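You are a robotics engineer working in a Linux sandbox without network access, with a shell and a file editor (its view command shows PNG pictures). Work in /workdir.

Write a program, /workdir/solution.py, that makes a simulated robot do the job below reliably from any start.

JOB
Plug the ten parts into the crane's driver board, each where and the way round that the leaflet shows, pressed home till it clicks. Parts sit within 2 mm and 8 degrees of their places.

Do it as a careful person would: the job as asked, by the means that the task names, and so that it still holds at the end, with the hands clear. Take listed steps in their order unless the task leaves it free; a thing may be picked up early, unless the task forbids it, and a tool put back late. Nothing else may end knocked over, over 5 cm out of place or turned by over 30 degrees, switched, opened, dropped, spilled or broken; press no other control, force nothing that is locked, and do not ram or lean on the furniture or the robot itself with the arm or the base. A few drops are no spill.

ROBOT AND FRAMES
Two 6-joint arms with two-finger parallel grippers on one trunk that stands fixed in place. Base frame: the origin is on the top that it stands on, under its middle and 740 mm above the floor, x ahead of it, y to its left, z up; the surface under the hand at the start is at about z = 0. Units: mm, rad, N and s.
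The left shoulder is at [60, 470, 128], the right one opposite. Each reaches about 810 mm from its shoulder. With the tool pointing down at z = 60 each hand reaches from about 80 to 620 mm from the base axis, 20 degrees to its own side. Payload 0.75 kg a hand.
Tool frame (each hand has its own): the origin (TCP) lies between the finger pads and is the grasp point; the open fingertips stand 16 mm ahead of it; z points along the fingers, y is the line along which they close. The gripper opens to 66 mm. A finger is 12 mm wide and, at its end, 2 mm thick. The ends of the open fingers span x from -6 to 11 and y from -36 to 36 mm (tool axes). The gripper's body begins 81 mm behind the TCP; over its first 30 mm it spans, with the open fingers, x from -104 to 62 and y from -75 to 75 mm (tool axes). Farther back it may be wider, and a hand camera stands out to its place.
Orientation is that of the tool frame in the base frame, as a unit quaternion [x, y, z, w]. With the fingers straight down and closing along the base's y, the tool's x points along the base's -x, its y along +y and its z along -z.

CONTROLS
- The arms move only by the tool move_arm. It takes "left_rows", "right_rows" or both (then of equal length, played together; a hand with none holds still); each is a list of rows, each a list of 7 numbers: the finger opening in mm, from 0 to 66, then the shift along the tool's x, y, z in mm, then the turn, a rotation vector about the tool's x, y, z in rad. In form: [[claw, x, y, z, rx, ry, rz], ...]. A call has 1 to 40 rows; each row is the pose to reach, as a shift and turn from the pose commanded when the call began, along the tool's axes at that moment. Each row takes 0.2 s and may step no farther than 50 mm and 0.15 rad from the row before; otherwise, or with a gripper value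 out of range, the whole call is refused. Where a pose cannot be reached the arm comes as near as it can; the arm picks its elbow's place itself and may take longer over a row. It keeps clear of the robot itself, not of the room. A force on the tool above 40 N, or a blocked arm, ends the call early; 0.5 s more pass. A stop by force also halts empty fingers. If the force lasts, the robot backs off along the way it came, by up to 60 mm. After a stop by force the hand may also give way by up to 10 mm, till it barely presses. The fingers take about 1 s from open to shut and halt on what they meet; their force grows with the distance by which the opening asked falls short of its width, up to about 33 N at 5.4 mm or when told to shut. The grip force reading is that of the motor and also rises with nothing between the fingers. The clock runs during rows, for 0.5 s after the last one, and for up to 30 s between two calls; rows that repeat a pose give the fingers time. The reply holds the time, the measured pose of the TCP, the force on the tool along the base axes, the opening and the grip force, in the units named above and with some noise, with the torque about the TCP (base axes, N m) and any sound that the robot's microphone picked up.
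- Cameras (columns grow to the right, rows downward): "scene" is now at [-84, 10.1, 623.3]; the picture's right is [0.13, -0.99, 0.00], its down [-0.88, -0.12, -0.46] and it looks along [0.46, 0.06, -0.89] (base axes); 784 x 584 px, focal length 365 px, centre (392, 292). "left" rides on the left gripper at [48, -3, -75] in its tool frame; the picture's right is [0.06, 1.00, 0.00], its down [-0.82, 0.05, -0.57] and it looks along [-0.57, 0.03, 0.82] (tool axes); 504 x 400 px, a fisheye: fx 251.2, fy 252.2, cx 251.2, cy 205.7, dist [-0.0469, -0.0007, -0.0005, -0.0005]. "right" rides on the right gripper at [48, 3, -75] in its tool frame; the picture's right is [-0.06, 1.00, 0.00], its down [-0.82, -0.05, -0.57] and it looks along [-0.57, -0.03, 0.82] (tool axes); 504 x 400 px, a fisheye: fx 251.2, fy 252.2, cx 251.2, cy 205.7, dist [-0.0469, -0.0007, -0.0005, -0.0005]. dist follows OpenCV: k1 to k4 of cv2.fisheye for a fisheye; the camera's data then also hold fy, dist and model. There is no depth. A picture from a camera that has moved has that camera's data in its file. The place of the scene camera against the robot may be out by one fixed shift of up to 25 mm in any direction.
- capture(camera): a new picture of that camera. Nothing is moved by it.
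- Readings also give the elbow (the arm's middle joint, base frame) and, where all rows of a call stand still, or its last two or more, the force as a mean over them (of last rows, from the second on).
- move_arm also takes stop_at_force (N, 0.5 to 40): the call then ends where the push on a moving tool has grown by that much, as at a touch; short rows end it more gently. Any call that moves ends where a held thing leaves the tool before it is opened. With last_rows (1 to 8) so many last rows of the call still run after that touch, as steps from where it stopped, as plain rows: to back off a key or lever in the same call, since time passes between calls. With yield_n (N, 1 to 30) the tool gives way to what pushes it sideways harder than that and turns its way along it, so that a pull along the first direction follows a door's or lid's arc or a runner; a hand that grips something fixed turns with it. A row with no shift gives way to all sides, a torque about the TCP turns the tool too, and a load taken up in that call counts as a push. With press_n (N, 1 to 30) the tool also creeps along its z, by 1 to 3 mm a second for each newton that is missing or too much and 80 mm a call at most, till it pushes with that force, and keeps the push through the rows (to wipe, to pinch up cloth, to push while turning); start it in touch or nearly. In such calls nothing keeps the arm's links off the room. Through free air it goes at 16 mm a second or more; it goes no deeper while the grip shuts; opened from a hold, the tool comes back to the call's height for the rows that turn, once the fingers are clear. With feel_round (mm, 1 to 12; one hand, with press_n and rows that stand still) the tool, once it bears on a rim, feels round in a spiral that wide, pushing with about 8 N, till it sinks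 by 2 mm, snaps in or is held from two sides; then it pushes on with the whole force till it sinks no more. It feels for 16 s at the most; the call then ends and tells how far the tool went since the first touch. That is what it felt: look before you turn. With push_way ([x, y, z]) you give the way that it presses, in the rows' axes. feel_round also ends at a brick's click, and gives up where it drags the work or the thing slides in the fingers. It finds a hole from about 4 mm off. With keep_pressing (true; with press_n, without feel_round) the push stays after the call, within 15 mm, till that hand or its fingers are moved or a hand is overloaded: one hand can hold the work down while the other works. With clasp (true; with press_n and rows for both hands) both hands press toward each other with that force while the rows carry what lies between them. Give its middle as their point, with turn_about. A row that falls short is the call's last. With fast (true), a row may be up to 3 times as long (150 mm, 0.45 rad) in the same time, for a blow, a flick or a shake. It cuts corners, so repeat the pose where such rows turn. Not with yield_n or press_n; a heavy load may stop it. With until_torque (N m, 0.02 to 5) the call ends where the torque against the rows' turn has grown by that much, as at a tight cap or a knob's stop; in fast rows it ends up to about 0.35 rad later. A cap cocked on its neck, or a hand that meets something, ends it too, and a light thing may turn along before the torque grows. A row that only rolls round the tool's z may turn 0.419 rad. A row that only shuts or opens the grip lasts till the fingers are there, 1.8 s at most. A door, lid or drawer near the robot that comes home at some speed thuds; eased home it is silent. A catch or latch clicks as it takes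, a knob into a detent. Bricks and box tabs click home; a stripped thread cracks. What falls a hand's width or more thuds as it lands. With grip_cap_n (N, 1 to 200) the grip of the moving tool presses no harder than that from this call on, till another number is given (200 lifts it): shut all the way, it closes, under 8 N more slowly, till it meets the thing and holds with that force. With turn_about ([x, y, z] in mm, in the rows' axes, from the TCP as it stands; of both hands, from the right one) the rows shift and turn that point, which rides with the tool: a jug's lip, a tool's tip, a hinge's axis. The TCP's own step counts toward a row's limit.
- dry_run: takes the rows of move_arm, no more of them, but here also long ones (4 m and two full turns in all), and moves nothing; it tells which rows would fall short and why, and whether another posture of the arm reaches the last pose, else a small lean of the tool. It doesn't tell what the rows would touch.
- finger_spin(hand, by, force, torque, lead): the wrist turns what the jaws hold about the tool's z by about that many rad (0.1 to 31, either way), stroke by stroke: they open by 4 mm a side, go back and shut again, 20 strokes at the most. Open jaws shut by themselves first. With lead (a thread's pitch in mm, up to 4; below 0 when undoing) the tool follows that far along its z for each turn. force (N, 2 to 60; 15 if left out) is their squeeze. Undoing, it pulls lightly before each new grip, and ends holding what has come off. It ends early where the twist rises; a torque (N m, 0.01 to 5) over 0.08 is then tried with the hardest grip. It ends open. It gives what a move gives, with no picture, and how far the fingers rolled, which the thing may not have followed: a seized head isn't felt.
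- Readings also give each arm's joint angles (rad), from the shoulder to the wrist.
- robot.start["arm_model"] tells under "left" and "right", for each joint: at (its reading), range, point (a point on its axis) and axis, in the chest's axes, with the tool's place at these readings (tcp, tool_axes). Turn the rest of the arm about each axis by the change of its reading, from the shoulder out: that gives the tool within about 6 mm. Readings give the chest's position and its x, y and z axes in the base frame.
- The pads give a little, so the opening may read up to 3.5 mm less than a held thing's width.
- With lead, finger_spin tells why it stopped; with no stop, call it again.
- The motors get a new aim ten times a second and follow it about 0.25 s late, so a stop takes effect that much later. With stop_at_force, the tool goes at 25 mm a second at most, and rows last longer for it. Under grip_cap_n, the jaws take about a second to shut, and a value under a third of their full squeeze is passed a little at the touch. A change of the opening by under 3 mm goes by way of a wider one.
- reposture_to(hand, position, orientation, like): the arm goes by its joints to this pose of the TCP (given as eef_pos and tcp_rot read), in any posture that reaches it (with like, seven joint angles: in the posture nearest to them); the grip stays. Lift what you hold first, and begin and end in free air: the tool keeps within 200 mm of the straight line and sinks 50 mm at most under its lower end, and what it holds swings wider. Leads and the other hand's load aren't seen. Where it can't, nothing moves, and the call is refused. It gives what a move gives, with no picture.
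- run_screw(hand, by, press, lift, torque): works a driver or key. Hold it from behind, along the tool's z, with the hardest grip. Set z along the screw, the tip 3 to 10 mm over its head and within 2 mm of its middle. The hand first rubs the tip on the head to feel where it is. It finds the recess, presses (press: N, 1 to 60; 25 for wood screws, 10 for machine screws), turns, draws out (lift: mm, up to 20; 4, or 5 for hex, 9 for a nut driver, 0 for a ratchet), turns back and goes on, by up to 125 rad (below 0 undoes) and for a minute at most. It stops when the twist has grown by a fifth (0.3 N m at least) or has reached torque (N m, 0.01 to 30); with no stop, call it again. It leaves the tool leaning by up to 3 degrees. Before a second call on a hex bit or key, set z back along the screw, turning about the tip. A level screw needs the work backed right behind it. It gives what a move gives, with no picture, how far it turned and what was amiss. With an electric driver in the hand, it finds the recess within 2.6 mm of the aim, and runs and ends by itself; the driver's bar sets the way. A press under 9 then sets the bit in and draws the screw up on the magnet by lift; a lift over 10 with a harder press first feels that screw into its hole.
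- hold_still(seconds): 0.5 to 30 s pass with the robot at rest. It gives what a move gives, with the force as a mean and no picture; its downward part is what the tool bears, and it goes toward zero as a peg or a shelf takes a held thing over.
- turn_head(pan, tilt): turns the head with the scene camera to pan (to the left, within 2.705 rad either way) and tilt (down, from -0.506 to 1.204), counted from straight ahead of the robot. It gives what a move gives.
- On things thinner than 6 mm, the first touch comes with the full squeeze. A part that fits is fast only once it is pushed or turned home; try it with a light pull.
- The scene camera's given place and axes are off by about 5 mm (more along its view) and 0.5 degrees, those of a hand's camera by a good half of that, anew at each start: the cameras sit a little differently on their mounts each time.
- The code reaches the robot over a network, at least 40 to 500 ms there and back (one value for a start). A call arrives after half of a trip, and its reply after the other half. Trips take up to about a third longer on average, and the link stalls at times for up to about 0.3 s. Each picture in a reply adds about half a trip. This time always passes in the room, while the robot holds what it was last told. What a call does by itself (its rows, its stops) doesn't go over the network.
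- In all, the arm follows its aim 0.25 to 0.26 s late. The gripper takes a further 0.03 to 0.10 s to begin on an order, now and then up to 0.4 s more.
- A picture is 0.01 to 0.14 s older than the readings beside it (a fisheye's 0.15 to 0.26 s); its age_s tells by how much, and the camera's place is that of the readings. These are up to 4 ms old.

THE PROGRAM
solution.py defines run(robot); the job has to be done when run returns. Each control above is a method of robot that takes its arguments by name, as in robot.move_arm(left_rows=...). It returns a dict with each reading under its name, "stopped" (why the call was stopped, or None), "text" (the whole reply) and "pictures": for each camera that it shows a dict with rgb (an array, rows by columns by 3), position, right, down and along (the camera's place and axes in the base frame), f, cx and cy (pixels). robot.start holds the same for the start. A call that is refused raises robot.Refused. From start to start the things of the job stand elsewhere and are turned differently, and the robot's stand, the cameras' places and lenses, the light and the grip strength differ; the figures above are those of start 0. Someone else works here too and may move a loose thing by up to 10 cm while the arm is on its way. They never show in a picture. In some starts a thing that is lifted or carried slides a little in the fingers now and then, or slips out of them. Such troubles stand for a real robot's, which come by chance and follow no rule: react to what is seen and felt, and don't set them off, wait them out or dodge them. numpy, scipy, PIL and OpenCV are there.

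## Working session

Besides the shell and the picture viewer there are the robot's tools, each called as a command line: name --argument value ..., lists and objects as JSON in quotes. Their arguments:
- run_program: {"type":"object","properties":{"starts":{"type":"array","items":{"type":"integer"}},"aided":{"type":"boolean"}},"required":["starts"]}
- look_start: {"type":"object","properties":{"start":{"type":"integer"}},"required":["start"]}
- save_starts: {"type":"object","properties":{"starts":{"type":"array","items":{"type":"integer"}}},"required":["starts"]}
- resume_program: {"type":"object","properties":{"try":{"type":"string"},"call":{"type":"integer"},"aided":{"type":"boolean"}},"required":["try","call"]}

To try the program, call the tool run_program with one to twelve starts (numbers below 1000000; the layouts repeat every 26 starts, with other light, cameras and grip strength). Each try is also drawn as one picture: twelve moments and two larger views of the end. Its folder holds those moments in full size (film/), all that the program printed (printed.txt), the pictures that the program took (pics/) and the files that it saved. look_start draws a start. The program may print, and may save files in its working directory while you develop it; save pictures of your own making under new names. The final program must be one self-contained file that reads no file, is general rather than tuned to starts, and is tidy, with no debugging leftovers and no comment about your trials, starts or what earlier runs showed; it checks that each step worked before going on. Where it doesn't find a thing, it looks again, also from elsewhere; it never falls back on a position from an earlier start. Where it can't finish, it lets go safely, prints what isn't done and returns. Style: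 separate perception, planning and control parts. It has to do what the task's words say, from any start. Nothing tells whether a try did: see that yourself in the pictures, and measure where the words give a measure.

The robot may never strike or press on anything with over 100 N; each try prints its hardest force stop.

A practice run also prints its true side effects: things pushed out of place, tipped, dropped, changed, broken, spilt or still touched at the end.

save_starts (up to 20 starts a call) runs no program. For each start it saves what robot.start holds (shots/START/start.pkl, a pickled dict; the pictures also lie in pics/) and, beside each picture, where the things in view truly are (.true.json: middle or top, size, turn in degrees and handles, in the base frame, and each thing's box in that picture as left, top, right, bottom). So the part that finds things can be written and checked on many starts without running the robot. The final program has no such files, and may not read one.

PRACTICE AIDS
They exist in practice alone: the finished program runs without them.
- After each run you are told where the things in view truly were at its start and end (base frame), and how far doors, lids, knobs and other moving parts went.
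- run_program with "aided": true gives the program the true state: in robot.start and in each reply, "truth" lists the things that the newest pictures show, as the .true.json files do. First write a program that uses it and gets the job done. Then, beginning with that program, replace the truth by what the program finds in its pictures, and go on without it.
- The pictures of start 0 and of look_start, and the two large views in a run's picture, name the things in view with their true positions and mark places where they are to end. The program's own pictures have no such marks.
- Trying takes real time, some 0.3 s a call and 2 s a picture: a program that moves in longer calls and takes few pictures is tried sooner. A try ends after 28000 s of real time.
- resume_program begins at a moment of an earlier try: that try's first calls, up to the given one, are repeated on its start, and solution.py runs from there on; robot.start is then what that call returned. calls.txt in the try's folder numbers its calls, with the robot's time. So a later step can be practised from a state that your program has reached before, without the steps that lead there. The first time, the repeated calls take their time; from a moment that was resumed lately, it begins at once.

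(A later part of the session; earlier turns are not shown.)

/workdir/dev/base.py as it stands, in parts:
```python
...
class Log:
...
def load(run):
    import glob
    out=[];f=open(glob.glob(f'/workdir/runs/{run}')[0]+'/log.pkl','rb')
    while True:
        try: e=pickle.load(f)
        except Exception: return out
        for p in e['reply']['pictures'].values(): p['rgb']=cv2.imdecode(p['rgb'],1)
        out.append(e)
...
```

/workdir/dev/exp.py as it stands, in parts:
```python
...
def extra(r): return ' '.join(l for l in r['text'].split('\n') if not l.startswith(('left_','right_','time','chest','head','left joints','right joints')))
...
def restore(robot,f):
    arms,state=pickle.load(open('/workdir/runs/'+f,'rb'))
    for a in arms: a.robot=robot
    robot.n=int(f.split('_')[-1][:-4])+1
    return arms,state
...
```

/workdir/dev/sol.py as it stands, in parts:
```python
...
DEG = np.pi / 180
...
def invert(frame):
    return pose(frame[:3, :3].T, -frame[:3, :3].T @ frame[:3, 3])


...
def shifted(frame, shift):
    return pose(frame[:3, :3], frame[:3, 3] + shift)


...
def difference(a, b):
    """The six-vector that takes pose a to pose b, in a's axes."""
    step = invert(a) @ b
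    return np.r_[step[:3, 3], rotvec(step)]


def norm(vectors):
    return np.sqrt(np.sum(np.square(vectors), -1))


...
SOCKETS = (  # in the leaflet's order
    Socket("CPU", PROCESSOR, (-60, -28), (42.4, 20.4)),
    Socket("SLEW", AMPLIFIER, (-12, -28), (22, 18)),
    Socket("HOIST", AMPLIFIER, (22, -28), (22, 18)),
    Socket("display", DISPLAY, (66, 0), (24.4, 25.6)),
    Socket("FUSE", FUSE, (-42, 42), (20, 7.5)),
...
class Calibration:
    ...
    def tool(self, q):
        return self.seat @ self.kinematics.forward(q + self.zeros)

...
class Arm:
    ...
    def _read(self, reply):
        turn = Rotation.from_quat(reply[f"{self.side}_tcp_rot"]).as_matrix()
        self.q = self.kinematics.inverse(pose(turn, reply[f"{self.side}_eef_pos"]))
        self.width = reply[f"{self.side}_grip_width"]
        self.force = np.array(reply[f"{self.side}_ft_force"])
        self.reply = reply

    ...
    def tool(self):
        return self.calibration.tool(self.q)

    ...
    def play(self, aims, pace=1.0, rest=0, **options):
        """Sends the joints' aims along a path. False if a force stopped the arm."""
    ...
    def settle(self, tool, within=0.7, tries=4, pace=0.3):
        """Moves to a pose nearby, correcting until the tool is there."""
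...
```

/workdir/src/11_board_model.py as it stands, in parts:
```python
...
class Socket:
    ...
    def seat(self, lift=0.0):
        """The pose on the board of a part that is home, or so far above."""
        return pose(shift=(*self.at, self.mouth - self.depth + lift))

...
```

```bash
cd /workdir && cat src/24_parts.py src/30_room.py src/40_arm.py
```

```text
# ---- A part from close by --------------------------------------------------------------

TINT_BINS = 48
TINT_GRID = np.stack(np.meshgrid(*[np.linspace(-1, 1, 2 * TINT_BINS + 1)] * 2), -1)


def tint_density(tints, own):
    """How likely tints are on a surface of its own tint, which gloss may pale."""
    strength = norm(np.array(own))
    if strength < 0.1:
        return np.exp(-0.5 * (norm(tints - own) / 0.07) ** 2) * 12
    along = tints @ unit(np.array(own))
    across = tints @ unit(np.array([-own[1], own[0]]))
    paling = np.interp(along / strength, (0.1, 0.3, 0.6, 0.8, 1.25, 1.5), (0, 0.15, 0.5, 1, 1, 0))
    return np.exp(-0.5 * (across / 0.08) ** 2) * paling * 8


def edge_profiles(image, pixels, normals, reach):
    """Offsets along the normals, in half pixels, and the image's values there."""
    offsets = np.arange(-2 * reach - 4, 2 * reach + 5) / 2
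    lines = pixels[:, None] + offsets[:, None] * normals[:, None]
    aside = normals[:, None, ::-1] * [0.7, -0.7]
    return offsets, (sample(image, lines + aside) + sample(image, lines - aside)) / 2


def strongest_steps(offsets, steps, merit):
    """For each profile the offset, size and merit of the best local maximum of its steps."""
    peaks = (steps[:, 1:-1] >= steps[:, :-2]) & (steps[:, 1:-1] > steps[:, 2:])
    merit = merit[:, 1:-1] * peaks
    rows, best = np.arange(len(steps)), merit.argmax(1)
    fine = peak_offset(*(steps[rows, best + k] for k in range(3)))
    return offsets[best + 1] + fine / 2, steps[rows, best + 1], merit[rows, best]


class PartView:
    """The piece of a picture round one part, and how each pixel suits the part's looks.

    Poses are given in any frame in which `camera` is the camera's pose.
    """

    FINE = 3  # drawing cells per pixel

    def __init__(self, picture, camera, kind, near, slack=10):
        self.picture, self.kind, self.to_camera = picture, kind, invert(camera)
        middle = apply(self.to_camera, near)
        self.scale = picture.focal[0] / norm(middle)
        half = self.scale * (kind.shape.radius + slack) + 6
        size = np.array(picture.rgb.shape[1::-1])
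        self.origin = np.clip(picture.pixels(middle) - half, 0, size - 16).astype(int)
        end = np.clip(picture.pixels(middle) + half, self.origin + 16, size).astype(int)
        window = np.s_[self.origin[1]:end[1], self.origin[0]:end[0]]
        self.rgb = picture.rgb[window].astype(np.float32)
        self.open = picture.hidden[window] == 0
        self.suits = self._suits() * self.open
        self.body = (self.suits[BODY] + self.open) / 2
        self.layers = np.dstack([cv2.GaussianBlur(self.rgb, (0, 0), 0.5), self.body]).astype(np.float32)

    def _suits(self):
        soft = cv2.GaussianBlur(self.rgb, (0, 0), 0.7)
        tints, light = tint(soft), soft.max(2)
        rim = np.ones(light.shape, bool)
        inset = min(light.shape) // 7
        rim[inset:-inset, inset:-inset] = False
        cells = np.rint((tints + 1) * TINT_BINS).astype(int)
        around = np.zeros(TINT_GRID.shape[:2], np.float32)
        np.add.at(around, (cells[rim][:, 1], cells[rim][:, 0]), TINT_BINS ** 2 / rim.sum())
        around = 0.9 * cv2.GaussianBlur(around, (0, 0), 1.2) + 0.1 * cv2.GaussianBlur(around, (0, 0), 3)
        around = around[cells[..., 1], cells[..., 0]] + 0.15
        body, tab, grey = (1 - around / (around + tint_density(tints, own))
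                           for own in (self.kind.tint, FUSE.tint, KNOB.tint))
        level = np.percentile(light[rim], 70)
        dark = np.interp(light / level, (0.25, 0.55), (1, 0))
        if self.kind is KNOB:
            dark = np.interp(light / level, (0.1, 0.25), (1, 0))
            body *= 1 - 0.5 * dark
        else:
            dark = np.maximum(dark, 0.7 * grey) * (1 - body)
        ripple = np.abs(light - cv2.medianBlur(light.astype(np.uint8), 7)) / (light + 30)
        busy = np.interp(cv2.GaussianBlur(ripple, (0, 0), 1.5), (0.012, 0.05), (0, 1))
        return np.array([0 * body, 2 * body - 1, 1.1 * dark - 0.5, 0.7 * np.maximum(grey, busy * (1 - body)) - 0.25,
                         1.2 * busy * (1 - body) - 0.5, 2 * tab - 1])

    def draw(self, part):
        """The look of each pixel if the part has that pose."""
        in_camera = self.to_camera @ part
        pieces = self.kind.shape.far_to_near(invert(in_camera)[:3, 3])
        corners = self.picture.pixels(apply(in_camera, np.concatenate([p.corners for p in pieces])))
        corners = np.rint(((corners - self.origin) * self.FINE + self.FINE // 2) * 8).astype(np.int32)
        looks = np.zeros(np.multiply(self.open.shape, self.FINE), np.uint8)
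        for piece in pieces:
            own, corners = corners[:len(piece.corners)], corners[len(piece.corners):]
            cv2.fillConvexPoly(looks, cv2.convexHull(own), piece.look, shift=3)
        return looks[self.FINE // 2::self.FINE, self.FINE // 2::self.FINE]

    def cover(self, looks):
        """How well the drawn looks suit the picture, in square mm."""
        return np.take_along_axis(self.suits, looks[None], 0).sum() / self.scale ** 2

    def slide(self, part):
        """The part moved sideways, at its height, to where it suits best; and its cover there."""
        looks = self.draw(part)
        x, y, width, height = cv2.boundingRect(np.ascontiguousarray(looks))
        if width == 0:
            return part, -np.inf
        looks = looks[y:y + height, x:x + width]
        cover = sum(cv2.matchTemplate(self.suits[look].astype(np.float32), (looks == look).astype(np.float32),
                                      cv2.TM_CCORR) for look in np.unique(looks) if look != AIR)
        _, best, _, at = cv2.minMaxLoc(cover)
        camera, middle = invert(self.to_camera), apply(part, self.kind.shape.centre)
        ray = camera[:3, :3] @ self.picture.rays(self.picture.pixels(apply(self.to_camera, middle)) + at - (x, y))
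        there = camera[:3, 3] + ray * (middle[2] - camera[2, 3]) / ray[2]
        return shifted(part, there - middle), best / self.scale ** 2

    def edges(self, part, reach):
        """Seeks the part's edges in the picture.

        Returns how far each was found from its place (pixels), how that changes with a nudge of
        the part, a weight, and the clarity of the edge.
        """
        shape, in_camera = self.kind.shape, self.to_camera @ part
        index, front = shape.visible_edges(invert(in_camera)[:3, 3])
        pixels, motion = self.picture.motion(in_camera, shape.points[index])
        along = np.einsum("nij,nj->ni", motion[..., :3], shape.along[index])
        normals = unit(along[:, ::-1] * [1, -1])
        rates = np.einsum("ni,nij->nj", normals, motion)
        widths = np.where(front, np.abs(np.einsum("nj,nfj->nf", rates[:, :3], shape.extents[index])), 99).min(1)
        local = pixels - self.origin
        sides = sample(np.ascontiguousarray(self.draw(part)), local[:, None] + [[-1.3], [1.3]] * normals[:, None],
                       cv2.INTER_NEAREST)
        crease = front.all(1)
        weight = np.where(crease, 0.7 * (widths > 3), np.where((widths > 0.7) & (widths < 3.5), 0.5, 1))
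        weight *= np.where((sides == BODY).any(1), 1, 0.6 * ~crease) * (sides != PINS).all(1).clip(0.4)
        weight *= np.minimum(norm(along) / self.scale + 0.2, 1) * self.picture.shows(pixels)

        offsets, values = edge_profiles(self.layers, local, normals, reach)
        colour, body = values[..., :3], values[..., 3]
        steps = norm(colour[:, 4:-2] - colour[:, 2:-4])
        relative = steps / (colour[:, 3:-3].max(2) + 40)
        wanted = (sides == BODY).astype(float)
        fitting = (1 - np.abs(body[:, :-6] - wanted[:, :1])) * (1 - np.abs(body[:, 6:] - wanted[:, 1:]))
        nearness = np.exp(-0.5 * (offsets[3:-3] / reach) ** 2)
        clarity = relative / (relative + 0.06) * (0.25 + 0.75 * np.sqrt(fitting.clip(0)))
        miss, _, merit = strongest_steps(offsets[3:-3], steps, clarity * nearness)
        self.last = index, pixels, normals
        return miss, rates, weight, merit

    def score(self, part):
        """How well the pose explains the picture, by area and by edges, in square mm."""
        miss, _, weight, clarity = self.edges(part, 1.5)
        return self.cover(self.draw(part)) + 3 * np.sum(weight * (clarity * np.exp(-(miss / 0.9) ** 2) - 0.2))


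def fit_part(views, part, pull, reaches=(5, 3, 2, 1.5)):
    """Refines a part's pose on its edges. `pull(pose)` gives residuals of what else is known."""
    for reach in reaches:
        miss, rates, weight, clarity = map(np.concatenate, zip(*(v.edges(part, reach) for v in views)))
        known = pull(part)
        known_rates = np.array([pull(part @ nudge(1e-4 * axis)) - known for axis in np.eye(6)]).T * 1e4
        damping = np.diag([0.3] * 3 + [6.0] * 3)
        step = np.zeros(6)
        for spread in (reach, reach / 2, reach / 3, reach / 4):
            trust = weight * clarity / np.hypot(1, (miss - rates @ step) / spread)
            step = np.linalg.lstsq(np.r_[rates * trust[:, None], known_rates, damping],
                                   np.r_[miss * trust, -known, np.zeros(6)], rcond=None)[0]
        part = part @ nudge(step)
    return part


def resting(kind, up, floor, firm):
    """The pull toward lying level on the floor with that axis up."""
    height = floor + np.max((kind.shape.centre - kind.shape.corners) @ up)

    def pull(part):
        return firm * np.r_[(part[:2, :3] @ up) / (2 * DEG), apply(part, kind.shape.centre)[2] - height]
    return pull


def locate_part(views, near, floor, keep=7):
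    """The poses that a part lying about may have, best first, each with its score."""
    kind, shape = views[0].kind, views[0].kind.shape
    guesses = []
    for up in kind.ups:
        height = floor + np.max((shape.centre - shape.corners) @ up)
        for yaw in np.arange(0, 360 / (kind.turns if up[2] else 1), 15) * DEG:
            guess = pose(rot(Z * yaw) @ swing(up, Z), [*near[:2], height]) @ pose(shift=-shape.centre)
            guesses.append((*views[0].slide(guess), up))
    chosen = []
    for guess, _, up in sorted(guesses, key=lambda g: -g[1]):
        if len(chosen) < keep and all(turn_angle(guess, other) > 25 * DEG for other, _ in chosen):
            chosen.append((guess, up))
    found = []
    for guess, up in chosen:
        level = fit_part(views, guess, resting(kind, up, floor, 3), (5, 3, 2))
        leaning = fit_part(views, level, resting(kind, up, floor, 0.15), (5, 4, 3, 2, 1.5))
        for part, share in ((level, 1), (leaning, 0.95)):
            found.append((share * np.mean([view.score(part) for view in views]), part))
    return sorted(found, key=lambda f: -f[0])


# ======================================================================================
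# Planning
# ======================================================================================

class Room:
    """The table and the boxes (pose, low corner, high corner) that a hand has to keep off."""

    def __init__(self, blocks):
        frames, lows, highs = map(np.array, zip(*blocks))
        self.axes, self.halves = frames[:, :3, :3], (highs - lows) / 2
        self.middles = frames[:, :3, 3] + np.einsum("nij,nj->ni", self.axes, (lows + highs) / 2)

    def _distances(self, points, which):
        local = (points[None] - self.middles[which, None]) @ self.axes[which]
        return box_distance(local, -self.halves[which, None], self.halves[which, None])

    def gaps(self, points, horizon=30.0):
        """How far each point is from anything, up to the horizon."""
        middle = points.mean(0)
        near = self._distances(middle[None], np.s_[:])[:, 0] < norm(points - middle).max() + horizon
        return np.minimum(self._distances(points, near).min(0, initial=horizon), points[:, 2])

    def clearance(self, tool, hand):
        """By how much the hand has more room than it needs. `hand` comes from hand_points()."""
        points, needs = hand
        return np.min(self.gaps(apply(tool, points)) - needs)


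def facing(yaw, pitch=0.0, roll=0.0):
    """The hand's orientation: down, leant forward by pitch and sideways by roll, turned by yaw."""
    return rot(Z * yaw) @ rot(-Y * pitch) @ rot(X * roll) @ TOOL_DOWN


def viewing(turn, mount, target, distance, ahead=-0.1):
    """The tool's pose from which its camera sees the target, well clear of the fingers."""
    return pose(turn, target - turn @ (mount[:3, 3] + distance * unit(np.array([ahead, 0, 1]))))


# ======================================================================================
# Control
# ======================================================================================

class Arm:
    """One arm with its gripper and camera. Poses are true ones, by way of the calibration."""

    LAG = np.array([2, 18, 6, 4, 6, 2]) * 1e-3  # how far friction holds each joint behind its aim
    ROW_SHIFT, ROW_TURN, ROWS = 46.0, 0.145, 40

    def __init__(self, robot, side):
        self.robot, self.side = robot, side
        self.kinematics = Kinematics(robot.start, side)
        self._read(robot.start)
        self.aim, self.opening = self.q, WIDE_OPEN
        camera = Picture(robot.start["pictures"][side]).read_pose
        self.calibration = Calibration(self.kinematics, invert(self.kinematics.forward(self.q)) @ camera)

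    def _read(self, reply):
        turn = Rotation.from_quat(reply[f"{self.side}_tcp_rot"]).as_matrix()
        self.q = self.kinematics.inverse(pose(turn, reply[f"{self.side}_eef_pos"]))
        self.width = reply[f"{self.side}_grip_width"]
        self.force = np.array(reply[f"{self.side}_ft_force"])
        self.reply = reply

    @property
    def tool(self):
        return self.calibration.tool(self.q)

    @property
    def mount(self):
        return self.calibration.mount

    def joints(self, tool):
        """The joint angles for a pose of the tool, or None if it is out of reach."""
        q = self.calibration.joints(tool)
        return q if self.kinematics.allows(q) else None

    def look(self):
        picture = Picture(self.robot.capture(camera=self.side)["pictures"][self.side])
        picture.pose = self.calibration.tool(self.calibration.joints_of(picture)) @ self.mount
        picture.hidden = finger_mask(picture, self.mount, self.width)
        return picture

    def _rows(self, aims):
        origin = self.kinematics.forward(self.aim)
        return [[float(self.opening), *difference(origin, self.kinematics.forward(q)).tolist()] for q in aims]

    def _steps(self, aims, pace=1.0):
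        """The aims with as many between them as keeps each row within its limits."""
        steps = [self.aim]
        for goal in aims:
            count, longest = 1, np.inf
            while longest > 1:
                between = np.linspace(steps[-1], goal, count + 1)
                tools = [self.kinematics.forward(q) for q in between]
                longest = max(max(norm((a - b)[:3, 3]) / self.ROW_SHIFT, turn_angle(a, b) / self.ROW_TURN)
                              for a, b in zip(tools, tools[1:])) / pace
                count = int(np.ceil(count * longest))
            steps += list(between[1:])
        return steps[1:]

    def play(self, aims, pace=1.0, rest=0, **options):
        """Sends the joints' aims along a path. False if a force stopped the arm."""
        steps = self._steps([*aims, *[aims[-1]] * rest], pace)
        for first in range(0, len(steps), self.ROWS):
            some = steps[first:first + self.ROWS]
            self._read(self.robot.move_arm(**{f"{self.side}_rows": self._rows(some)}, **options))
            if self.reply["stopped"]:
                self.aim = self.q
                return False
            self.aim = some[-1]
        return True

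    def lead(self, goal):
        """The aim that brings the joints from where they stick to the goal."""
        way, slack = np.clip((goal - self.q) / 0.002, -1, 1), self.aim - self.q
        needed = np.sign(way) * np.maximum(np.sign(way) * slack, self.LAG)
        return goal + slack + np.abs(way) * (needed - slack)

    def settle(self, tool, within=0.7, tries=4, pace=0.3):
        """Moves to a pose nearby, correcting until the tool is there."""
        goal = self.calibration.joints(tool)
        for _ in range(tries):
            if norm((self.tool - tool)[:3, 3]) < within and turn_angle(self.tool, tool) < 1.5 * DEG * within:
                return True
            if not self.play([self.lead(goal)], pace):
                return False
        return norm((self.tool - tool)[:3, 3]) < 2 * within

    def grip(self, opening, rest=0):
        self.opening = np.clip(opening, 0, WIDE_OPEN)
        return self.play([self.aim], rest=rest)
```

```bash
cd /workdir && cat dev/base.py dev/exp.py solution.py dev/viz.py dev/survey_test.py
```

```text
import numpy as np, os, time, pickle, cv2
from scipy.spatial.transform import Rotation as Rot
np.set_printoptions(precision=2,suppress=True,linewidth=170)
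def rv(w): return cv2.Rodrigues(np.asarray(w,float))[0]
def logR(R): return Rot.from_matrix(R).as_rotvec()
def Rx(a): return rv([a,0,0])
def Ry(a): return rv([0,a,0])
def Rz(a): return rv([0,0,a])
def SE(R=np.eye(3),p=(0,0,0)):
    T=np.eye(4);T[:3,:3]=R;T[:3,3]=p;return T
inv=np.linalg.inv
D=np.radians
DOWN=np.diag([-1.,1,-1])
SH={'left':np.array([60,470,128.]),'right':np.array([60,-470,128.])}
SG={'left':np.array([-1,1,1,-1,1,-1.]),'right':np.ones(6)}
LO=np.array([-3.054,-1.815,0.035,-3.054,-1.832,-3.054]);HI=np.array([3.054,1.221,3.106,3.054,2.199,3.054])
def fk(h,q):
    R=Rz(q[0])@Ry(q[1]); p=SH[h]+R@[59.55,0,300]
    R=R@Ry(q[2]); p=p+R@[0,0,300]
    R=R@Rz(q[3])@Ry(q[4])@Rz(q[5]); return SE(R,p+R@[0,0,199.8])
def ik(h,T):
    w=T[:3,3]-199.8*T[:3,2]-SH[h]; a=np.hypot(59.55,300); off=np.arctan2(59.55,300); d=np.linalg.norm(w)
    c=(d*d-a*a-9e4)/(600*a)
    if abs(c)>1: return None
    e=np.arccos(c); q0=np.arctan2(w[1],w[0])
    q1=np.arctan2(np.hypot(w[0],w[1]),w[2])-np.arctan2(300*np.sin(e),a+300*np.cos(e))-off; q2=e+off
    M=(Rz(q0)@Ry(q1+q2)).T@T[:3,:3]
    q=np.array([q0,q1,q2,np.arctan2(M[1,2],M[0,2]),np.arccos(M[2,2]),np.arctan2(M[2,1],-M[2,0])])
    return q
def ok(h,T,m=0.05):
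    q=ik(h,T); return q is not None and (q>LO+m).all() and (q<HI-m).all() and q[2]>0.55 and q[4]>0.3
def meas(r,h): return SE(Rot.from_quat(r[h+'_tcp_rot']).as_matrix(),r[h+'_eef_pos'])
def joints(r,h): return np.delete(r[h+'_joint angles'],2)*SG[h]
def camT(p): return SE(np.array([p['right'],p['down'],p['along']]).T,p['position'])
class Log:
    def __init__(s,robot):
        s.robot=robot;s.start=robot.start;s.Refused=robot.Refused;s.f=open('log.pkl','wb');s.note=None;s.n=0;s._put('start',{},robot.start)
    def _put(s,n,k,r):
        r=dict(r); r['pictures']={c:{**p,'rgb':cv2.imencode('.png',p['rgb'])[1]} for c,p in r.get('pictures',{}).items()}
        pickle.dump(dict(n=s.n,call=n,args=k,reply=r,note=s.note,wall=time.time()),s.f); s.f.flush(); s.n+=1
    def __getattr__(s,n):
        def f(**k):
            r=getattr(s.robot,n)(**k); s._put(n,k,r); return r
        return f
def load(run):
    import glob
    out=[];f=open(glob.glob(f'/workdir/runs/{run}')[0]+'/log.pkl','rb')
    while True:
        try: e=pickle.load(f)
        except Exception: return out
        for p in e['reply']['pictures'].values(): p['rgb']=cv2.imdecode(p['rgb'],1)
        out.append(e)
class Arm:
    def __init__(s,robot,h):
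        s.robot=robot; s.h=h; s.T=meas(robot.start,h); s.g=66; s.r=robot.start
    def send(s,Ts,**k):
        rows=[]
        for T in Ts:
            M=inv(s.T)@T; rows.append([float(x) for x in (s.g,*M[:3,3],*logR(M[:3,:3]))])
        s.robot.note=dict(h=s.h,cmd=Ts[-1])
        s.r=s.robot.move_arm(**{s.h+'_rows':rows},**k); s.T=Ts[-1]
        if s.r['stopped']: print('STOP',s.r['text'])
        return s.r
    def go(s,*Ts,g=None,hold=2,v=40,**k):
        if g is not None: s.g=g
        P=[];A=s.T
        for T in Ts:
            q0=ik(s.h,A);q1=ik(s.h,T)
            n=1
            while True:
                L=[A]+[fk(s.h,q0+(q1-q0)*i/n) for i in range(1,n+1)]
                if all(np.linalg.norm((inv(a)@b)[:3,3])<v and np.linalg.norm(logR((inv(a)@b)[:3,:3]))<0.145 for a,b in zip(L,L[1:])): break
                n+=1
            P+=L[1:];A=T
        P+=P[-1:]*hold
        for i in range(0,len(P),40): s.send(P[i:i+40],**k)
        return s.r
    def cap(s,tag=None):
        s.robot.note=dict(h=s.h,cmd=s.T,meas=meas(s.r,s.h),q=joints(s.r,s.h),w=s.r[s.h+'_grip_width'],tag=tag)
        return s.robot.capture(camera=s.h)
def project(p,X):
    X=np.asarray(X,float)
    if 'dist' not in p: return X[...,:2]/X[...,2:]*p['f']+[p['cx'],p['cy']]
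    r=np.hypot(X[...,0],X[...,1])+1e-12; t=np.arctan2(r,X[...,2]); k=p['dist']; t2=t*t
    d=t*(1+t2*(k[0]+t2*(k[1]+t2*(k[2]+t2*k[3]))))/r
    return X[...,:2]*d[...,None]*[p['f'],p['fy']]+[p['cx'],p['cy']]
def unproject(p,uv):
    m=(np.asarray(uv,float)-[p['cx'],p['cy']])/[p['f'],p.get('fy',p['f'])]; d=np.linalg.norm(m,axis=-1)+1e-12
    if 'dist' not in p: t=np.arctan(d)
    else:
        t=d.copy();k=p['dist']
        for _ in range(8): t2=t*t; t=d/(1+t2*(k[0]+t2*(k[1]+t2*(k[2]+t2*k[3]))))
    return np.concatenate([m*(np.sin(t)/d)[...,None],np.cos(t)[...,None]],-1)
def ap(T,X): return np.asarray(X,float)@T[:3,:3].T+T[:3,3]
def crop(p,c,half,size=300,up=None):
    c=np.asarray(c,float); z=c/np.linalg.norm(c); up=camT(p)[2,:3] if up is None else up
    x=np.cross(z,up); x/=np.linalg.norm(x); y=np.cross(z,x); g=np.linspace(-half,half,size)
    uv=project(p,c+g[None,:,None]*x+g[:,None,None]*y).astype(np.float32)
    return cv2.remap(p['rgb'],uv,None,cv2.INTER_CUBIC)[...,::-1].copy()
def fine(r,h):
    q=joints(r,h); T=fk(h,q); J=np.array([(fk(h,q+1e-5*v)[:3,3]-T[:3,3])*1e5 for v in np.eye(6)]).T
    return q+np.linalg.lstsq(np.r_[J/0.03,np.eye(6)/3e-4],np.r_[(r[h+'_eef_pos']-T[:3,3]-[-.2,0,-.1])/0.03,np.zeros(6)],rcond=None)[0]
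def jac(h,q):
    T=fk(h,q); return np.array([np.r_[(A[:3,3]-T[:3,3])*1e5,logR(A[:3,:3]@T[:3,:3].T)*1e5] for A in [fk(h,q+1e-5*v) for v in np.eye(6)]]).T
def tau(r,h): return jac(h,joints(r,h)).T@np.r_[np.array(r[h+'_ft_force'])/1e3,r[h+'_wrist_torque']]
def truth(s):
    import json,glob
    T=json.load(open(glob.glob(f'/workdir/shots/{s%26}/pics/*scene.true.json')[0]))
    return [v for v in T.values() if isinstance(v,list) and v and isinstance(v[0],dict)][0]
import sys; sys.path.insert(0,'/workdir/dev')
import base,pickle,os,time,copy
from sol import *
KN={k.name:k for k in KINDS}
bf=BoardFinder()
def extra(r): return ' '.join(l for l in r['text'].split('\n') if not l.startswith(('left_','right_','time','chest','head','left joints','right joints')))
def save(robot,name,*arms,**state):
    rs=[a.robot for a in arms]
    for a in arms: a.robot=None; a.calibration.views=[]; a.reply={k:v for k,v in a.reply.items() if k!='pictures'}
    pickle.dump((arms,state),open(f'state_{robot.n-1}.pkl','wb')); print('saved',name,robot.n-1)
    for a,r in zip(arms,rs): a.robot=r
def restore(robot,f):
    arms,state=pickle.load(open('/workdir/runs/'+f,'rb'))
    for a in arms: a.robot=robot
    robot.n=int(f.split('_')[-1][:-4])+1
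    return arms,state
def calibrate(a,B,room,known=False,n=8):
    cal=a.calibration; cal.reset(B,known); rng=np.random.default_rng(0); Q=[]; hand=hand_points(66)
    while len(Q)<120:
        T=viewing(facing(rng.uniform(-3.14,3.14),rng.uniform(-.6,1.),rng.uniform(-.7,.7)),a.mount,B[:3,3],rng.uniform(170,290),rng.uniform(-.35,-.15)); q=a.joints(T)
        if q is not None and .6<unit((T@a.mount-B)[:3,3])[2]<.95 and room.clearance(T,hand)>14.9 and apply(T,hand[0])[:,2].min()>75: Q.append(q)
    Q=[Q[i] for i in cal.most_telling(Q,n)]
    while Q:
        q=Q.pop(int(np.argmin([np.abs(q-a.q).max() for q in Q]))); a.play([q],rest=2); p=a.look()
        g,s=bf.search(p,invert(p.pose)@cal.board); r=bf.measure(p,g)
        if r and len(r[1])>8: d=difference(cal.board,p.pose@r[0]); print(len(r[1]),norm(d[:3]).round(1),cal.add_view(p,r[1],r[2]).round(2),end=' | ')
    print(); return cal.board
def via(a,T,h=95,rest=2):
    P=[]; t=a.tool
    for x in (t,T):
        if x[2,3]<h: P.append(a.calibration.joints(shifted(x,Z*(h-x[2,3]))))
    return a.play(P+[a.calibration.joints(T)],rest=rest)
def track(run,h='left'):
    L=base.load(run); K=Kinematics(L[0]['reply'],h); T=base.meas(L[0]['reply'],h); out=[]; stops=0
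    for e in L:
        if e['call']=='move_arm' and h+'_rows' in e['args']:
            T=T@nudge(e['args'][h+'_rows'][-1][1:]); r=e['reply']; M=base.meas(r,h)
            if r['stopped']: T=M; stops+=1
            out.append(dict(n=e['n'],aim=K.inverse(T),q=K.inverse(M),F=np.array(r[h+'_ft_force']),M=np.array(r[h+'_wrist_torque']),stops=stops,r=r,rows=e['args'][h+'_rows'],note=e['note']))
    return out
import sys; sys.path.insert(0,'/workdir/dev')
from exp import *
GR={PROCESSOR:(Y,20,7.5),AMPLIFIER:(Y,17,7.5),DISPLAY:(Y,26,7.5),SHORT_PLUG:(Y,14,11),LONG_PLUG:(Y,14,11),RELAY:(X,14,16),KNOB:(Y,19,6)}
def run(robot):
    robot=base.Log(robot); TR=robot.start['truth']; L,R=Arm(robot,'left'),Arm(robot,'right')
    R.play([R.joints(pose(facing(.7),[280,-350,200]))])
    B=pose(rot(-Z*np.pi/2),[*[t for t in TR if 'socketed' in t['name']][0]['centre'][:2],BOARD_TOP])
    room=Room([(pose(rot(Y*.6),[B[0,3]+140,150,0]),np.array([0,-300,0]),np.array([50,300,330])),(np.eye(4),np.array([-60,-60,0]),np.array([60,60,700]))])
    B=calibrate(L,B,room); save(robot,'cal',L,R,B=B); done=set()
    for t in TR:
        k=KN.get(t['name']); c=np.array(t['centre'])
        if k not in GR or k in done or np.hypot(c[0]-60,c[1]-470)>575 or c[0]<150 or t['tilt']>5: continue
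        done.add(k); fl=6*(t['foot_top_z'][0]>3); S=[s for s in SOCKETS if s.kind is k][0]; rad=heading(c-L.kinematics.shoulder); V=[]
        robot.note=dict(tag='look',k=k.name); L.opening=66
        for dy in (-.6,.6):
            via(L,viewing(facing(rad+dy,25*DEG),L.mount,c,140),h=60); p=L.look(); V.append(PartView(p,p.pose,k,c,8))
        P=locate_part(V,c,fl)[0][1]; ax,w,tz=GR[k]
        Gs=[pose(np.c_[np.cross(s*ax,-Z),s*ax,-Z],Z*tz)@pose(shift=-FINGER_TIP) for s in (1,-1)]
        G=min(Gs,key=lambda G:max(abs(L.calibration.joints(F@G)[5]) for F in (P,B@S.seat())))
        L.opening=w+14; via(L,shifted(P@G,Z*25),h=60,rest=0); L.settle(shifted(P@G,Z*12),1); L.settle(P@G,.8)
        held0=invert(L.tool)@P
        print(k.name,(apply(P,k.shape.centre)-c),'grasp err',difference(P@G,L.tool)[:3]); L.grip(0,1); print(' width',L.width,L.reply['left_gripper_force'])
        L.play([L.calibration.joints(shifted(P@G,Z*65))],.5,rest=2); robot.note=dict(tag='held',k=k.name,held=held0,mount=L.mount,w=L.width); p=L.look()
        v=PartView(p,L.mount,k,apply(held0,k.shape.centre),8); held=fit_part([v],held0,lambda x:difference(held0,x)/[3,3,1,.03,.03,.1]); d=difference(held0,held); print(' held',d[:3],d[3:]/DEG)
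        via(L,B@S.seat(S.depth+25)@invert(held)); robot.note=dict(tag='hover',k=k.name,held=held,mount=L.mount,w=L.width); p=L.look()
        blk=[s.block() for s in SOCKETS]+[(invert(B)@L.tool@held,k.shape.low,k.shape.high)]
        r=bf.measure(p,invert(p.pose)@B,(1,.3*DEG),blk,3); B2=p.pose@r[0] if r else B; print(' board',r and len(r[1]),(B2@S.seat()-B@S.seat())[:3,3])
        def err(): d=difference(B2@S.seat(),L.tool@held); return np.r_[d[:3],d[3:]/DEG].round(1)
        at=lambda z:B2@S.seat(z)@invert(held)
        L.settle(at(S.depth+8),1); L.settle(at(S.depth+3),.4,8); save(robot,k.name,L,R,B=B2,held=held,S=S.label)
        q0=L.calibration.joints(at(S.depth+1)); off=L.lead(q0)-q0
        for z in S.depth-np.array([1,4,7,10,13,16,19,22]):
            ok=L.play([L.calibration.joints(at(z))+off]); print('  ',z,err(),L.force[2],extra(L.reply))
            if not ok or 'click' in L.reply['text']: break
        robot.note=dict(tag='pressed',k=k.name,held=held,mount=L.mount,w=L.width,B=B2,tool=L.tool); L.look()
        L.play([L.q]); L.grip(w+8,1); L.play([L.calibration.joints(at(60))],.5,rest=1); robot.note=dict(tag='after',k=k.name,B=B2,tool=L.tool,mount=L.mount,w=L.width); L.look()
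import numpy as np,cv2
from mont import mont
def grid(im,x0,y0,S,step=10,gam=0.5):
    im=(np.clip(im/255,0,1)**gam*280).clip(0,255).astype(np.uint8)[...,::-1].copy(); o=im.copy()
    for x in range(int(np.ceil(x0/step))*step,int(x0+im.shape[1]/S)+1,step):
        cv2.line(o,(int((x-x0)*S),0),(int((x-x0)*S),9999),(255,255,0)); cv2.putText(im,str(x),(int((x-x0)*S)-10,12),0,.4,(0,0,255))
    for y in range(int(np.ceil(y0/step))*step,int(y0+im.shape[0]/S)+1,step):
        cv2.line(o,(0,int((y-y0)*S)),(9999,int((y-y0)*S)),(255,255,0)); cv2.putText(im,str(y),(2,int((y-y0)*S)+4),0,.4,(0,0,255))
    return cv2.addWeighted(im,.8,o,.2,0)
def overlay(view,part,size=260,text=''):
    import sol
    s=size/max(view.rgb.shape[:2]); im=cv2.resize(view.rgb.astype(np.uint8)[...,::-1],None,fx=s,fy=s,interpolation=cv2.INTER_CUBIC)
    if part is not None:
        sh=view.kind.shape; c=view.to_camera@part; idx,_=sh.visible_edges(sol.invert(c)[:3,3])
        for u in (view.picture.pixels(sol.apply(c,sh.points[idx]))-view.origin+.5)*s-.5: cv2.circle(im,(int(u[0]*8),int(u[1]*8)),5,(255,255,0),-1,cv2.LINE_AA,3)
    cv2.putText(im,text,(2,12),0,.42,(0,0,0),3);cv2.putText(im,text,(2,12),0,.42,(255,255,255))
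    return im
def plot(series,title='',w=460,h=260,dots=True):
    im=np.full((h,w,3),255,np.uint8); cols=[(200,0,0),(0,140,0),(0,0,220),(0,150,200),(180,0,180),(120,120,0),(0,0,0)]
    series=[(np.arange(len(s)),np.asarray(s,float)) if np.ndim(s[0])==0 else (np.asarray(s[0],float),np.asarray(s[1],float)) for s in series]
    xs=np.concatenate([s[0] for s in series]);ys=np.concatenate([s[1] for s in series]); x0,x1,y0,y1=xs.min(),xs.max()+1e-9,ys.min(),ys.max()+1e-9
    P=lambda x,y:(int(45+(x-x0)/(x1-x0)*(w-55)),int(h-20-(y-y0)/(y1-y0)*(h-40)))
    def ticks(a,b):
        s=10**np.floor(np.log10((b-a)/4)); s*=min(k for k in (1,2,5,10) if (b-a)/s/k<=9); return np.arange(np.ceil(a/s),np.floor(b/s)+1)*s
    for y in ticks(y0,y1): cv2.line(im,P(x0,y),P(x1,y),(225,)*3); cv2.putText(im,'%.4g'%y,(1,P(x0,y)[1]+4),0,.35,(0,0,0))
    for x in ticks(x0,x1): cv2.line(im,P(x,y0),P(x,y1),(225,)*3); cv2.putText(im,'%.4g'%x,(P(x,y0)[0]-8,h-5),0,.35,(0,0,0))
    for i,(x,y) in enumerate(series):
        pts=np.array([P(a,b) for a,b in zip(x,y)]); 
        if dots!='only': cv2.polylines(im,[pts],False,cols[i%7],1,cv2.LINE_AA)
        if dots: [cv2.circle(im,tuple(map(int,p)),1,cols[i%7],-1) for p in pts]
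    cv2.putText(im,title,(50,13),0,.45,(0,0,0)); return im
from exp import *
from viz import *
import glob
ims=[];SC={k:([],[]) for k in KINDS};M=[];LF=[];t0=time.time();N=len(glob.glob('shots/*'))
for s in range(N):
    st=pickle.load(open(f'shots/{s}/start.pkl','rb')); d=st['pictures']['scene']; p=Picture(d,white_balance(d['rgb'])); T=base.truth(s)
    m,l,b=([t for t in T if n in t['name']][0] for n in ('antis','leafl','socketed'))
    p.pose=shifted(p.pose,[*(b['centre'][:2]-rough_board(p)[:2,3]),0]); v=TableView(p); mat=v.mat(); hid,lb=v.leaflet(v.covered_by((mat,-MAT_HALF,MAT_HALF),4) if mat is not None else v.pink); cloth,hb=v.heap()
    M.append([*(mat[:2,3]-m['centre'][:2]),wrap(2*(heading(mat[:,0])-m['yaw']*DEG))/2/DEG] if mat is not None else [99]*3)
    if lb: f=lb[0][0]; c=apply(f,[0,(lb[0][1][1]+lb[0][2][1])/2,0]); LF.append([*(c[:2]-l['centre'][:2]),heading(f[:,0])/DEG-90-l['yaw'],lb[0][2][1]-lb[0][1][1]])
    else: LF.append([0]*4)
    odd=v.odd*~hid*~grown(cloth,5)*~v.covered_by((rough_board(p),*PLATE),4)*(norm(v.places[...,:2])>62)*(abs(v.places[...,1])<450)*(v.places[...,0]<690); bad=[]
    im=v.rgb[...,::-1].copy(); im[hid|v.bulky]//=2; im[odd>.6]=(255,0,255)
    for k in KINDS:
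        C=np.array([t['centre'] for t in T if t['name']==k.name]).reshape(-1,3); S=v.sightings(k,odd); hit=[len(C) and norm(C-x)[:].min()<25 for x,_ in S]
        if sum(hit[:len(C)])<len(C): bad.append((k.name[:7],[(round(float(sc),2),'T' if h else tuple(x[:2].astype(int).tolist())) for (x,sc),h in zip(S[:3],hit)]))
        for (x,sc),h in zip(S,hit): SC[k][0 if h else 1].append(sc)
    if bad: print(s,str(bad).replace(' ',''))
    ims.append(im[::-1,::-1])
print((time.time()-t0)/N)
for k,(a,b) in SC.items(): print(k.name,len(a),np.percentile(a,[0,10,50]),len(b),np.percentile(b+[0],[50,90,100]))
M=np.array(M);LF=np.array(LF);print('mat',M.mean(0),M.std(0),abs(M).max(0),abs(M).argmax(0)); print('leaf',np.median(LF,0),LF.min(0),LF.max(0),LF.argmin(0),LF.argmax(0))
mont([ims[int(i)] for i in sys.argv[1:]],3,'/tmp/a.png',.85)
```

View /workdir/start0/pics/000_scene.png

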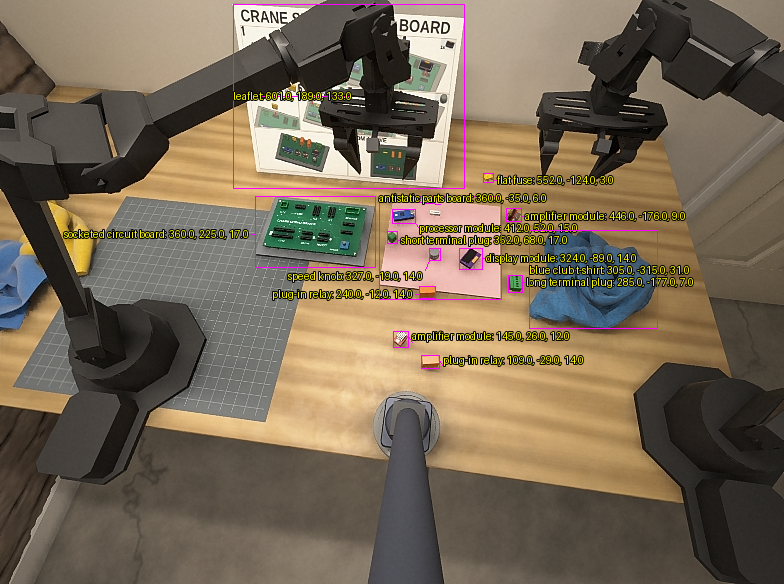

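```bash
cd /workdir && ls runs/009_start12 runs/009_start14 && cat runs/009_start12/printed.txt | cut -c1-170 | head -90
```

```text
runs/009_start12:
calls.txt
film
film.png
log.pkl
pics
printed.txt
solution.py
state_131.pkl
state_17.pkl
state_173.pkl
state_216.pkl
state_259.pkl
state_46.pkl
state_88.pkl

runs/009_start14:
calls.txt
film
film.png
log.pkl
pics
printed.txt
solution.py
state_127.pkl
state_17.pkl
state_170.pkl
state_212.pkl
state_43.pkl
state_85.pkl
34 12.6 0.09 | 30 3.8 0.1 | 38 1.3 0.12 | 38 0.7 0.12 | 36 0.7 0.16 | 38 0.1 0.16 | 35 0.4 0.18 | 37 0.3 0.18 | 
saved cal 17
processor module [ 8.99 12.34 -0.91] grasp err [ 0.66 -0.38  0.19]
 width 19.2 27.1
 held [ 0.22  0.07 -0.18] [ 0.8   0.1  -0.32]
 board 9 [-0.46  0.02  0.51]
saved processor module 46
   5.0 [-0.   1.1  4.6 -0.1 -0.   0. ] 6.4 
   2.0 [ 0.1  0.8  3.3 -0.1 -0.1  0.1] 8.7 
   -1.0 [ 0.2  0.4 -0.3 -0.2 -0.1  0. ] 7.8 
   -4.0 [ 0.7  0.2 -1.4 -0.2 -0.3 -0. ] 15.5 heard: snap
   -7.0 [ 0.9  0.3 -1.6 -0.  -0.3 -0. ] 24.0 
   -10.0 [ 0.9  0.3 -2.1  0.1 -0.4  0.1] 31.5 
   -13.0 [ 0.9  0.3 -1.8  0.1 -0.5  0.1] 5.1 stops so far: 1, the hardest at 44 N stopped in row 1 (left hand): the force on the tool passed its limit at 44 N (the readin
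amplifier module [ 9.81 12.63  0.04] grasp err [0.98 1.03 0.43]
 width 16.0 26.6
 held [ 0.55 -0.77 -0.11] [ 0.1   0.24 -0.02]
 board 20 [ 0.06 -0.3   0.  ]
saved amplifier module 88
   5.0 [ 0.8 -0.   5.2 -0.2 -0.2  0.2] -1.3 stops so far: 1, the hardest at 44 N
   2.0 [ 1.1  0.3  3.1  0.2 -0.5  0.1] 0.9 stops so far: 1, the hardest at 44 N
   -1.0 [ 1.   0.3  2.   0.4 -0.6  0.1] 3.1 stops so far: 1, the hardest at 44 N
   -4.0 [ 0.7  0.2  0.9  0.6 -0.6  0.1] 7.4 heard: snap stops so far: 1, the hardest at 44 N
   -7.0 [ 0.8  0.1  0.7  0.5 -0.7  0.2] 9.8 stops so far: 1, the hardest at 44 N
   -10.0 [ 1.   0.1  0.6  0.5 -0.7  0.2] 19.4 stops so far: 1, the hardest at 44 N
   -13.0 [ 1.2  0.2  0.2  0.7 -1.  -0.1] 22.4 stops so far: 1, the hardest at 44 N
   -16.0 [ 1.5  0.3 -0.5  0.8 -1.1 -0.1] 25.9 stops so far: 1, the hardest at 44 N
display module [ 8.48 14.76 -1.25] grasp err [-0.54  1.48 -0.31]
 width 25.1 26.8
 held [ 0.85 -1.79 -0.75] [-0.03 -0.5  -0.28]
 board 13 [ 0.69 -0.23  0.24]
saved display module 131
   5.0 [ 1.5  0.7  6.2 -0.1 -0.2  0.1] -2.9 stops so far: 1, the hardest at 44 N
   2.0 [ 1.5  1.2  4.7  0.1 -0.5 -0. ] 2.0 stops so far: 1, the hardest at 44 N
   -1.0 [ 1.4  1.1  4.4  0.2 -0.6 -0.1] 4.5 stops so far: 1, the hardest at 44 N
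   -4.0 [ 1.6  1.   4.3  0.3 -0.7 -0.1] 7.4 stops so far: 1, the hardest at 44 N
   -7.0 [ 1.6  1.   4.1  0.5 -0.9 -0.2] 11.0 stops so far: 1, the hardest at 44 N
   -10.0 [ 1.7  1.1  4.   0.6 -1.1 -0.2] 14.2 stops so far: 1, the hardest at 44 N
   -13.0 [ 1.7  1.1  3.8  0.6 -1.1 -0. ] 17.4 stops so far: 1, the hardest at 44 N
   -16.0 [ 1.7  1.1  3.7  0.6 -1.1 -0. ] 19.8 stops so far: 1, the hardest at 44 N
plug-in relay [ 7.91 10.72 -0.01] grasp err [0.31 0.15 0.73]
 width 12.9 27.2
 held [-0.49  0.38 -0.94] [-0.33 -0.21 -0.84]
 board 29 [-0.02  0.07  0.3 ]
saved plug-in relay 173
   5.0 [ 0.3  0.1  6.1  0.   0.  -0.2] 5.8 stops so far: 1, the hardest at 44 N
   2.0 [ 0.  -0.2  2.9 -0.1  0.  -0.2] 4.6 stops so far: 1, the hardest at 44 N
   -1.0 [ 0.1 -0.   0.  -0.1  0.1 -0.2] 6.9 stops so far: 1, the hardest at 44 N
   -4.0 [-0.2  0.2 -1.1 -0.  -0.  -0.2] 7.9 heard: snap stops so far: 1, the hardest at 44 N
   -7.0 [-0.2  0.2 -1.3 -0.  -0.  -0.2] 14.3 stops so far: 1, the hardest at 44 N
   -10.0 [-0.1  0.2 -1.4 -0.  -0.  -0.2] 20.5 stops so far: 1, the hardest at 44 N
   -13.0 [ 0.1  0.4 -1.5  0.3 -0.1 -0.3] 26.8 stops so far: 1, the hardest at 44 N
   -16.0 [ 0.4  0.9 -2.3  0.5 -0.4 -0.2] 28.6 stops so far: 1, the hardest at 44 N
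short terminal plug [ 7.46  9.51 -0.58] grasp err [-0.97  0.88 -0.37]
 width 12.9 26.4
 held [-0.3  -1.31  0.  ] [ 0.11 -0.41 -1.68]
 board 19 [-0.53  0.13 -0.02]
saved short terminal plug 216
   5.0 [ 0.4 -0.1  2.6 -0.3  0.2 -0.1] 6.1 stops so far: 1, the hardest at 44 N
   2.0 [ 0.4 -0.4  0.4 -0.2  0.2 -0.1] 8.7 heard: snap stops so far: 1, the hardest at 44 N
   -1.0 [ 0.4 -0.3  0.2 -0.1  0.2 -0.1] 18.5 stops so far: 1, the hardest at 44 N
   -4.0 [ 0.5 -0.3  0.1 -0.1  0.1 -0.1] 23.8 stops so far: 1, the hardest at 44 N
   -7.0 [ 0.8  0.  -0.4 -0.  -0.  -0.3] 29.4 stops so far: 1, the hardest at 44 N
   -10.0 [ 1.1  0.  -1.8  0.4 -0.1 -0.2] 30.3 stops so far: 1, the hardest at 44 N
   -13.0 [ 1.3 -0.2 -3.1  0.5 -0.3 -0.2] 30.6 stops so far: 1, the hardest at 44 N
   -16.0 [ 1.7  0.1 -3.9  0.6 -0.4 -0.3] 33.6 stops so far: 1, the hardest at 44 N
long terminal plug [ 8.72  7.71 -0.35] grasp err [-0.3  -0.46 -0.64]
 width 12.9 27.2
 held [ 0.14 -0.09 -0.02] [ 0.    0.37 -0.33]
 board 12 [0.66 0.47 0.03]
saved long terminal plug 259
   5.0 [ 1.2  1.2  7.3  0.2 -0.2  0.2] 0.8 stops so far: 1, the hardest at 44 N
   2.0 [ 1.7  1.4  6.   0.4 -0.4  0.1] 1.9 stops so far: 1, the hardest at 44 N
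   -1.0 [ 2.1  1.5  5.6  0.5 -0.6  0.1] 6.3 stops so far: 1, the hardest at 44 N
   -4.0 [ 2.2  1.6  5.7  0.5 -0.6  0.1] 8.3 stops so far: 1, the hardest at 44 N
   -7.0 [ 2.7  1.6  5.6  0.7 -0.9  0.1] 11.2 stops so far: 1, the hardest at 44 N
   -10.0 [ 3.4  1.5  5.4  0.9 -1.2  0.2] 15.6 stops so far: 1, the hardest at 44 N
   -13.0 [ 4.   1.5  5.2  1.1 -1.3  0.3] 15.8 stops so far: 1, the hardest at 44 N
   -16.0 [ 4.7  1.6  5.2  1.2 -1.7  0.3] 18.6 stops so far: 1, the hardest at 44 N
```

```bash
cd /workdir && cat > solution.py <<'EOF'
import sys; sys.path.insert(0,'/workdir/dev')
from exp import *
import glob
def run(robot):
    robot=base.Log(robot); best=None
    for f in glob.glob('/workdir/runs/009_start1*/state_*.pkl'):
        (L,R),st=pickle.load(open(f,'rb')); d=norm(np.subtract(L.reply['left_eef_pos'],robot.start['left_eef_pos']))
        if best is None or d<best[0]: best=(d,f)
    print(best); (L,R),st=restore(robot,best[1][len('/workdir/runs/'):]); B,held=st['B'],st['held']; S=[s for s in SOCKETS if s.label==st['S']][0]
    def err(): d=difference(B@S.seat(),L.tool@held); return np.r_[d[:3],d[3:]/DEG].round(1)
    for off in ((1.5,0),(0,1.5),(-1.5,0),(0,-1.5),(1.7,1.7),(-1.7,-1.7),(0,0),(0,0)):
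        at=lambda z:B@shifted(S.seat(z),[*off,0])@invert(held)
        L.settle(at(S.depth+8),1); print('  up',extra(L.reply)[:40]); L.settle(at(S.depth+2),.5,5); e0=err(); t=L.reply['time_s']
        L.play([L.aim],press_n=12,feel_round=3); print(off,e0,err(),L.force,round(L.reply['time_s']-t,1),L.reply['stopped'],'|',extra(L.reply))
        robot.move_arm(left_rows=[[0,0,0,0,0,0,0]]); L._read(robot.move_arm(left_rows=[[0,0,0,-10,0,0,0],[0,0,0,-20,0,0,0],[0,0,0,-25,0,0,0]])); print('  lift',err(),extra(L.reply)[:100]); L.aim=L.q+[0,-.02,0,0,0,0]
EOF
./py -c "print(1)"
```

```text
1
```

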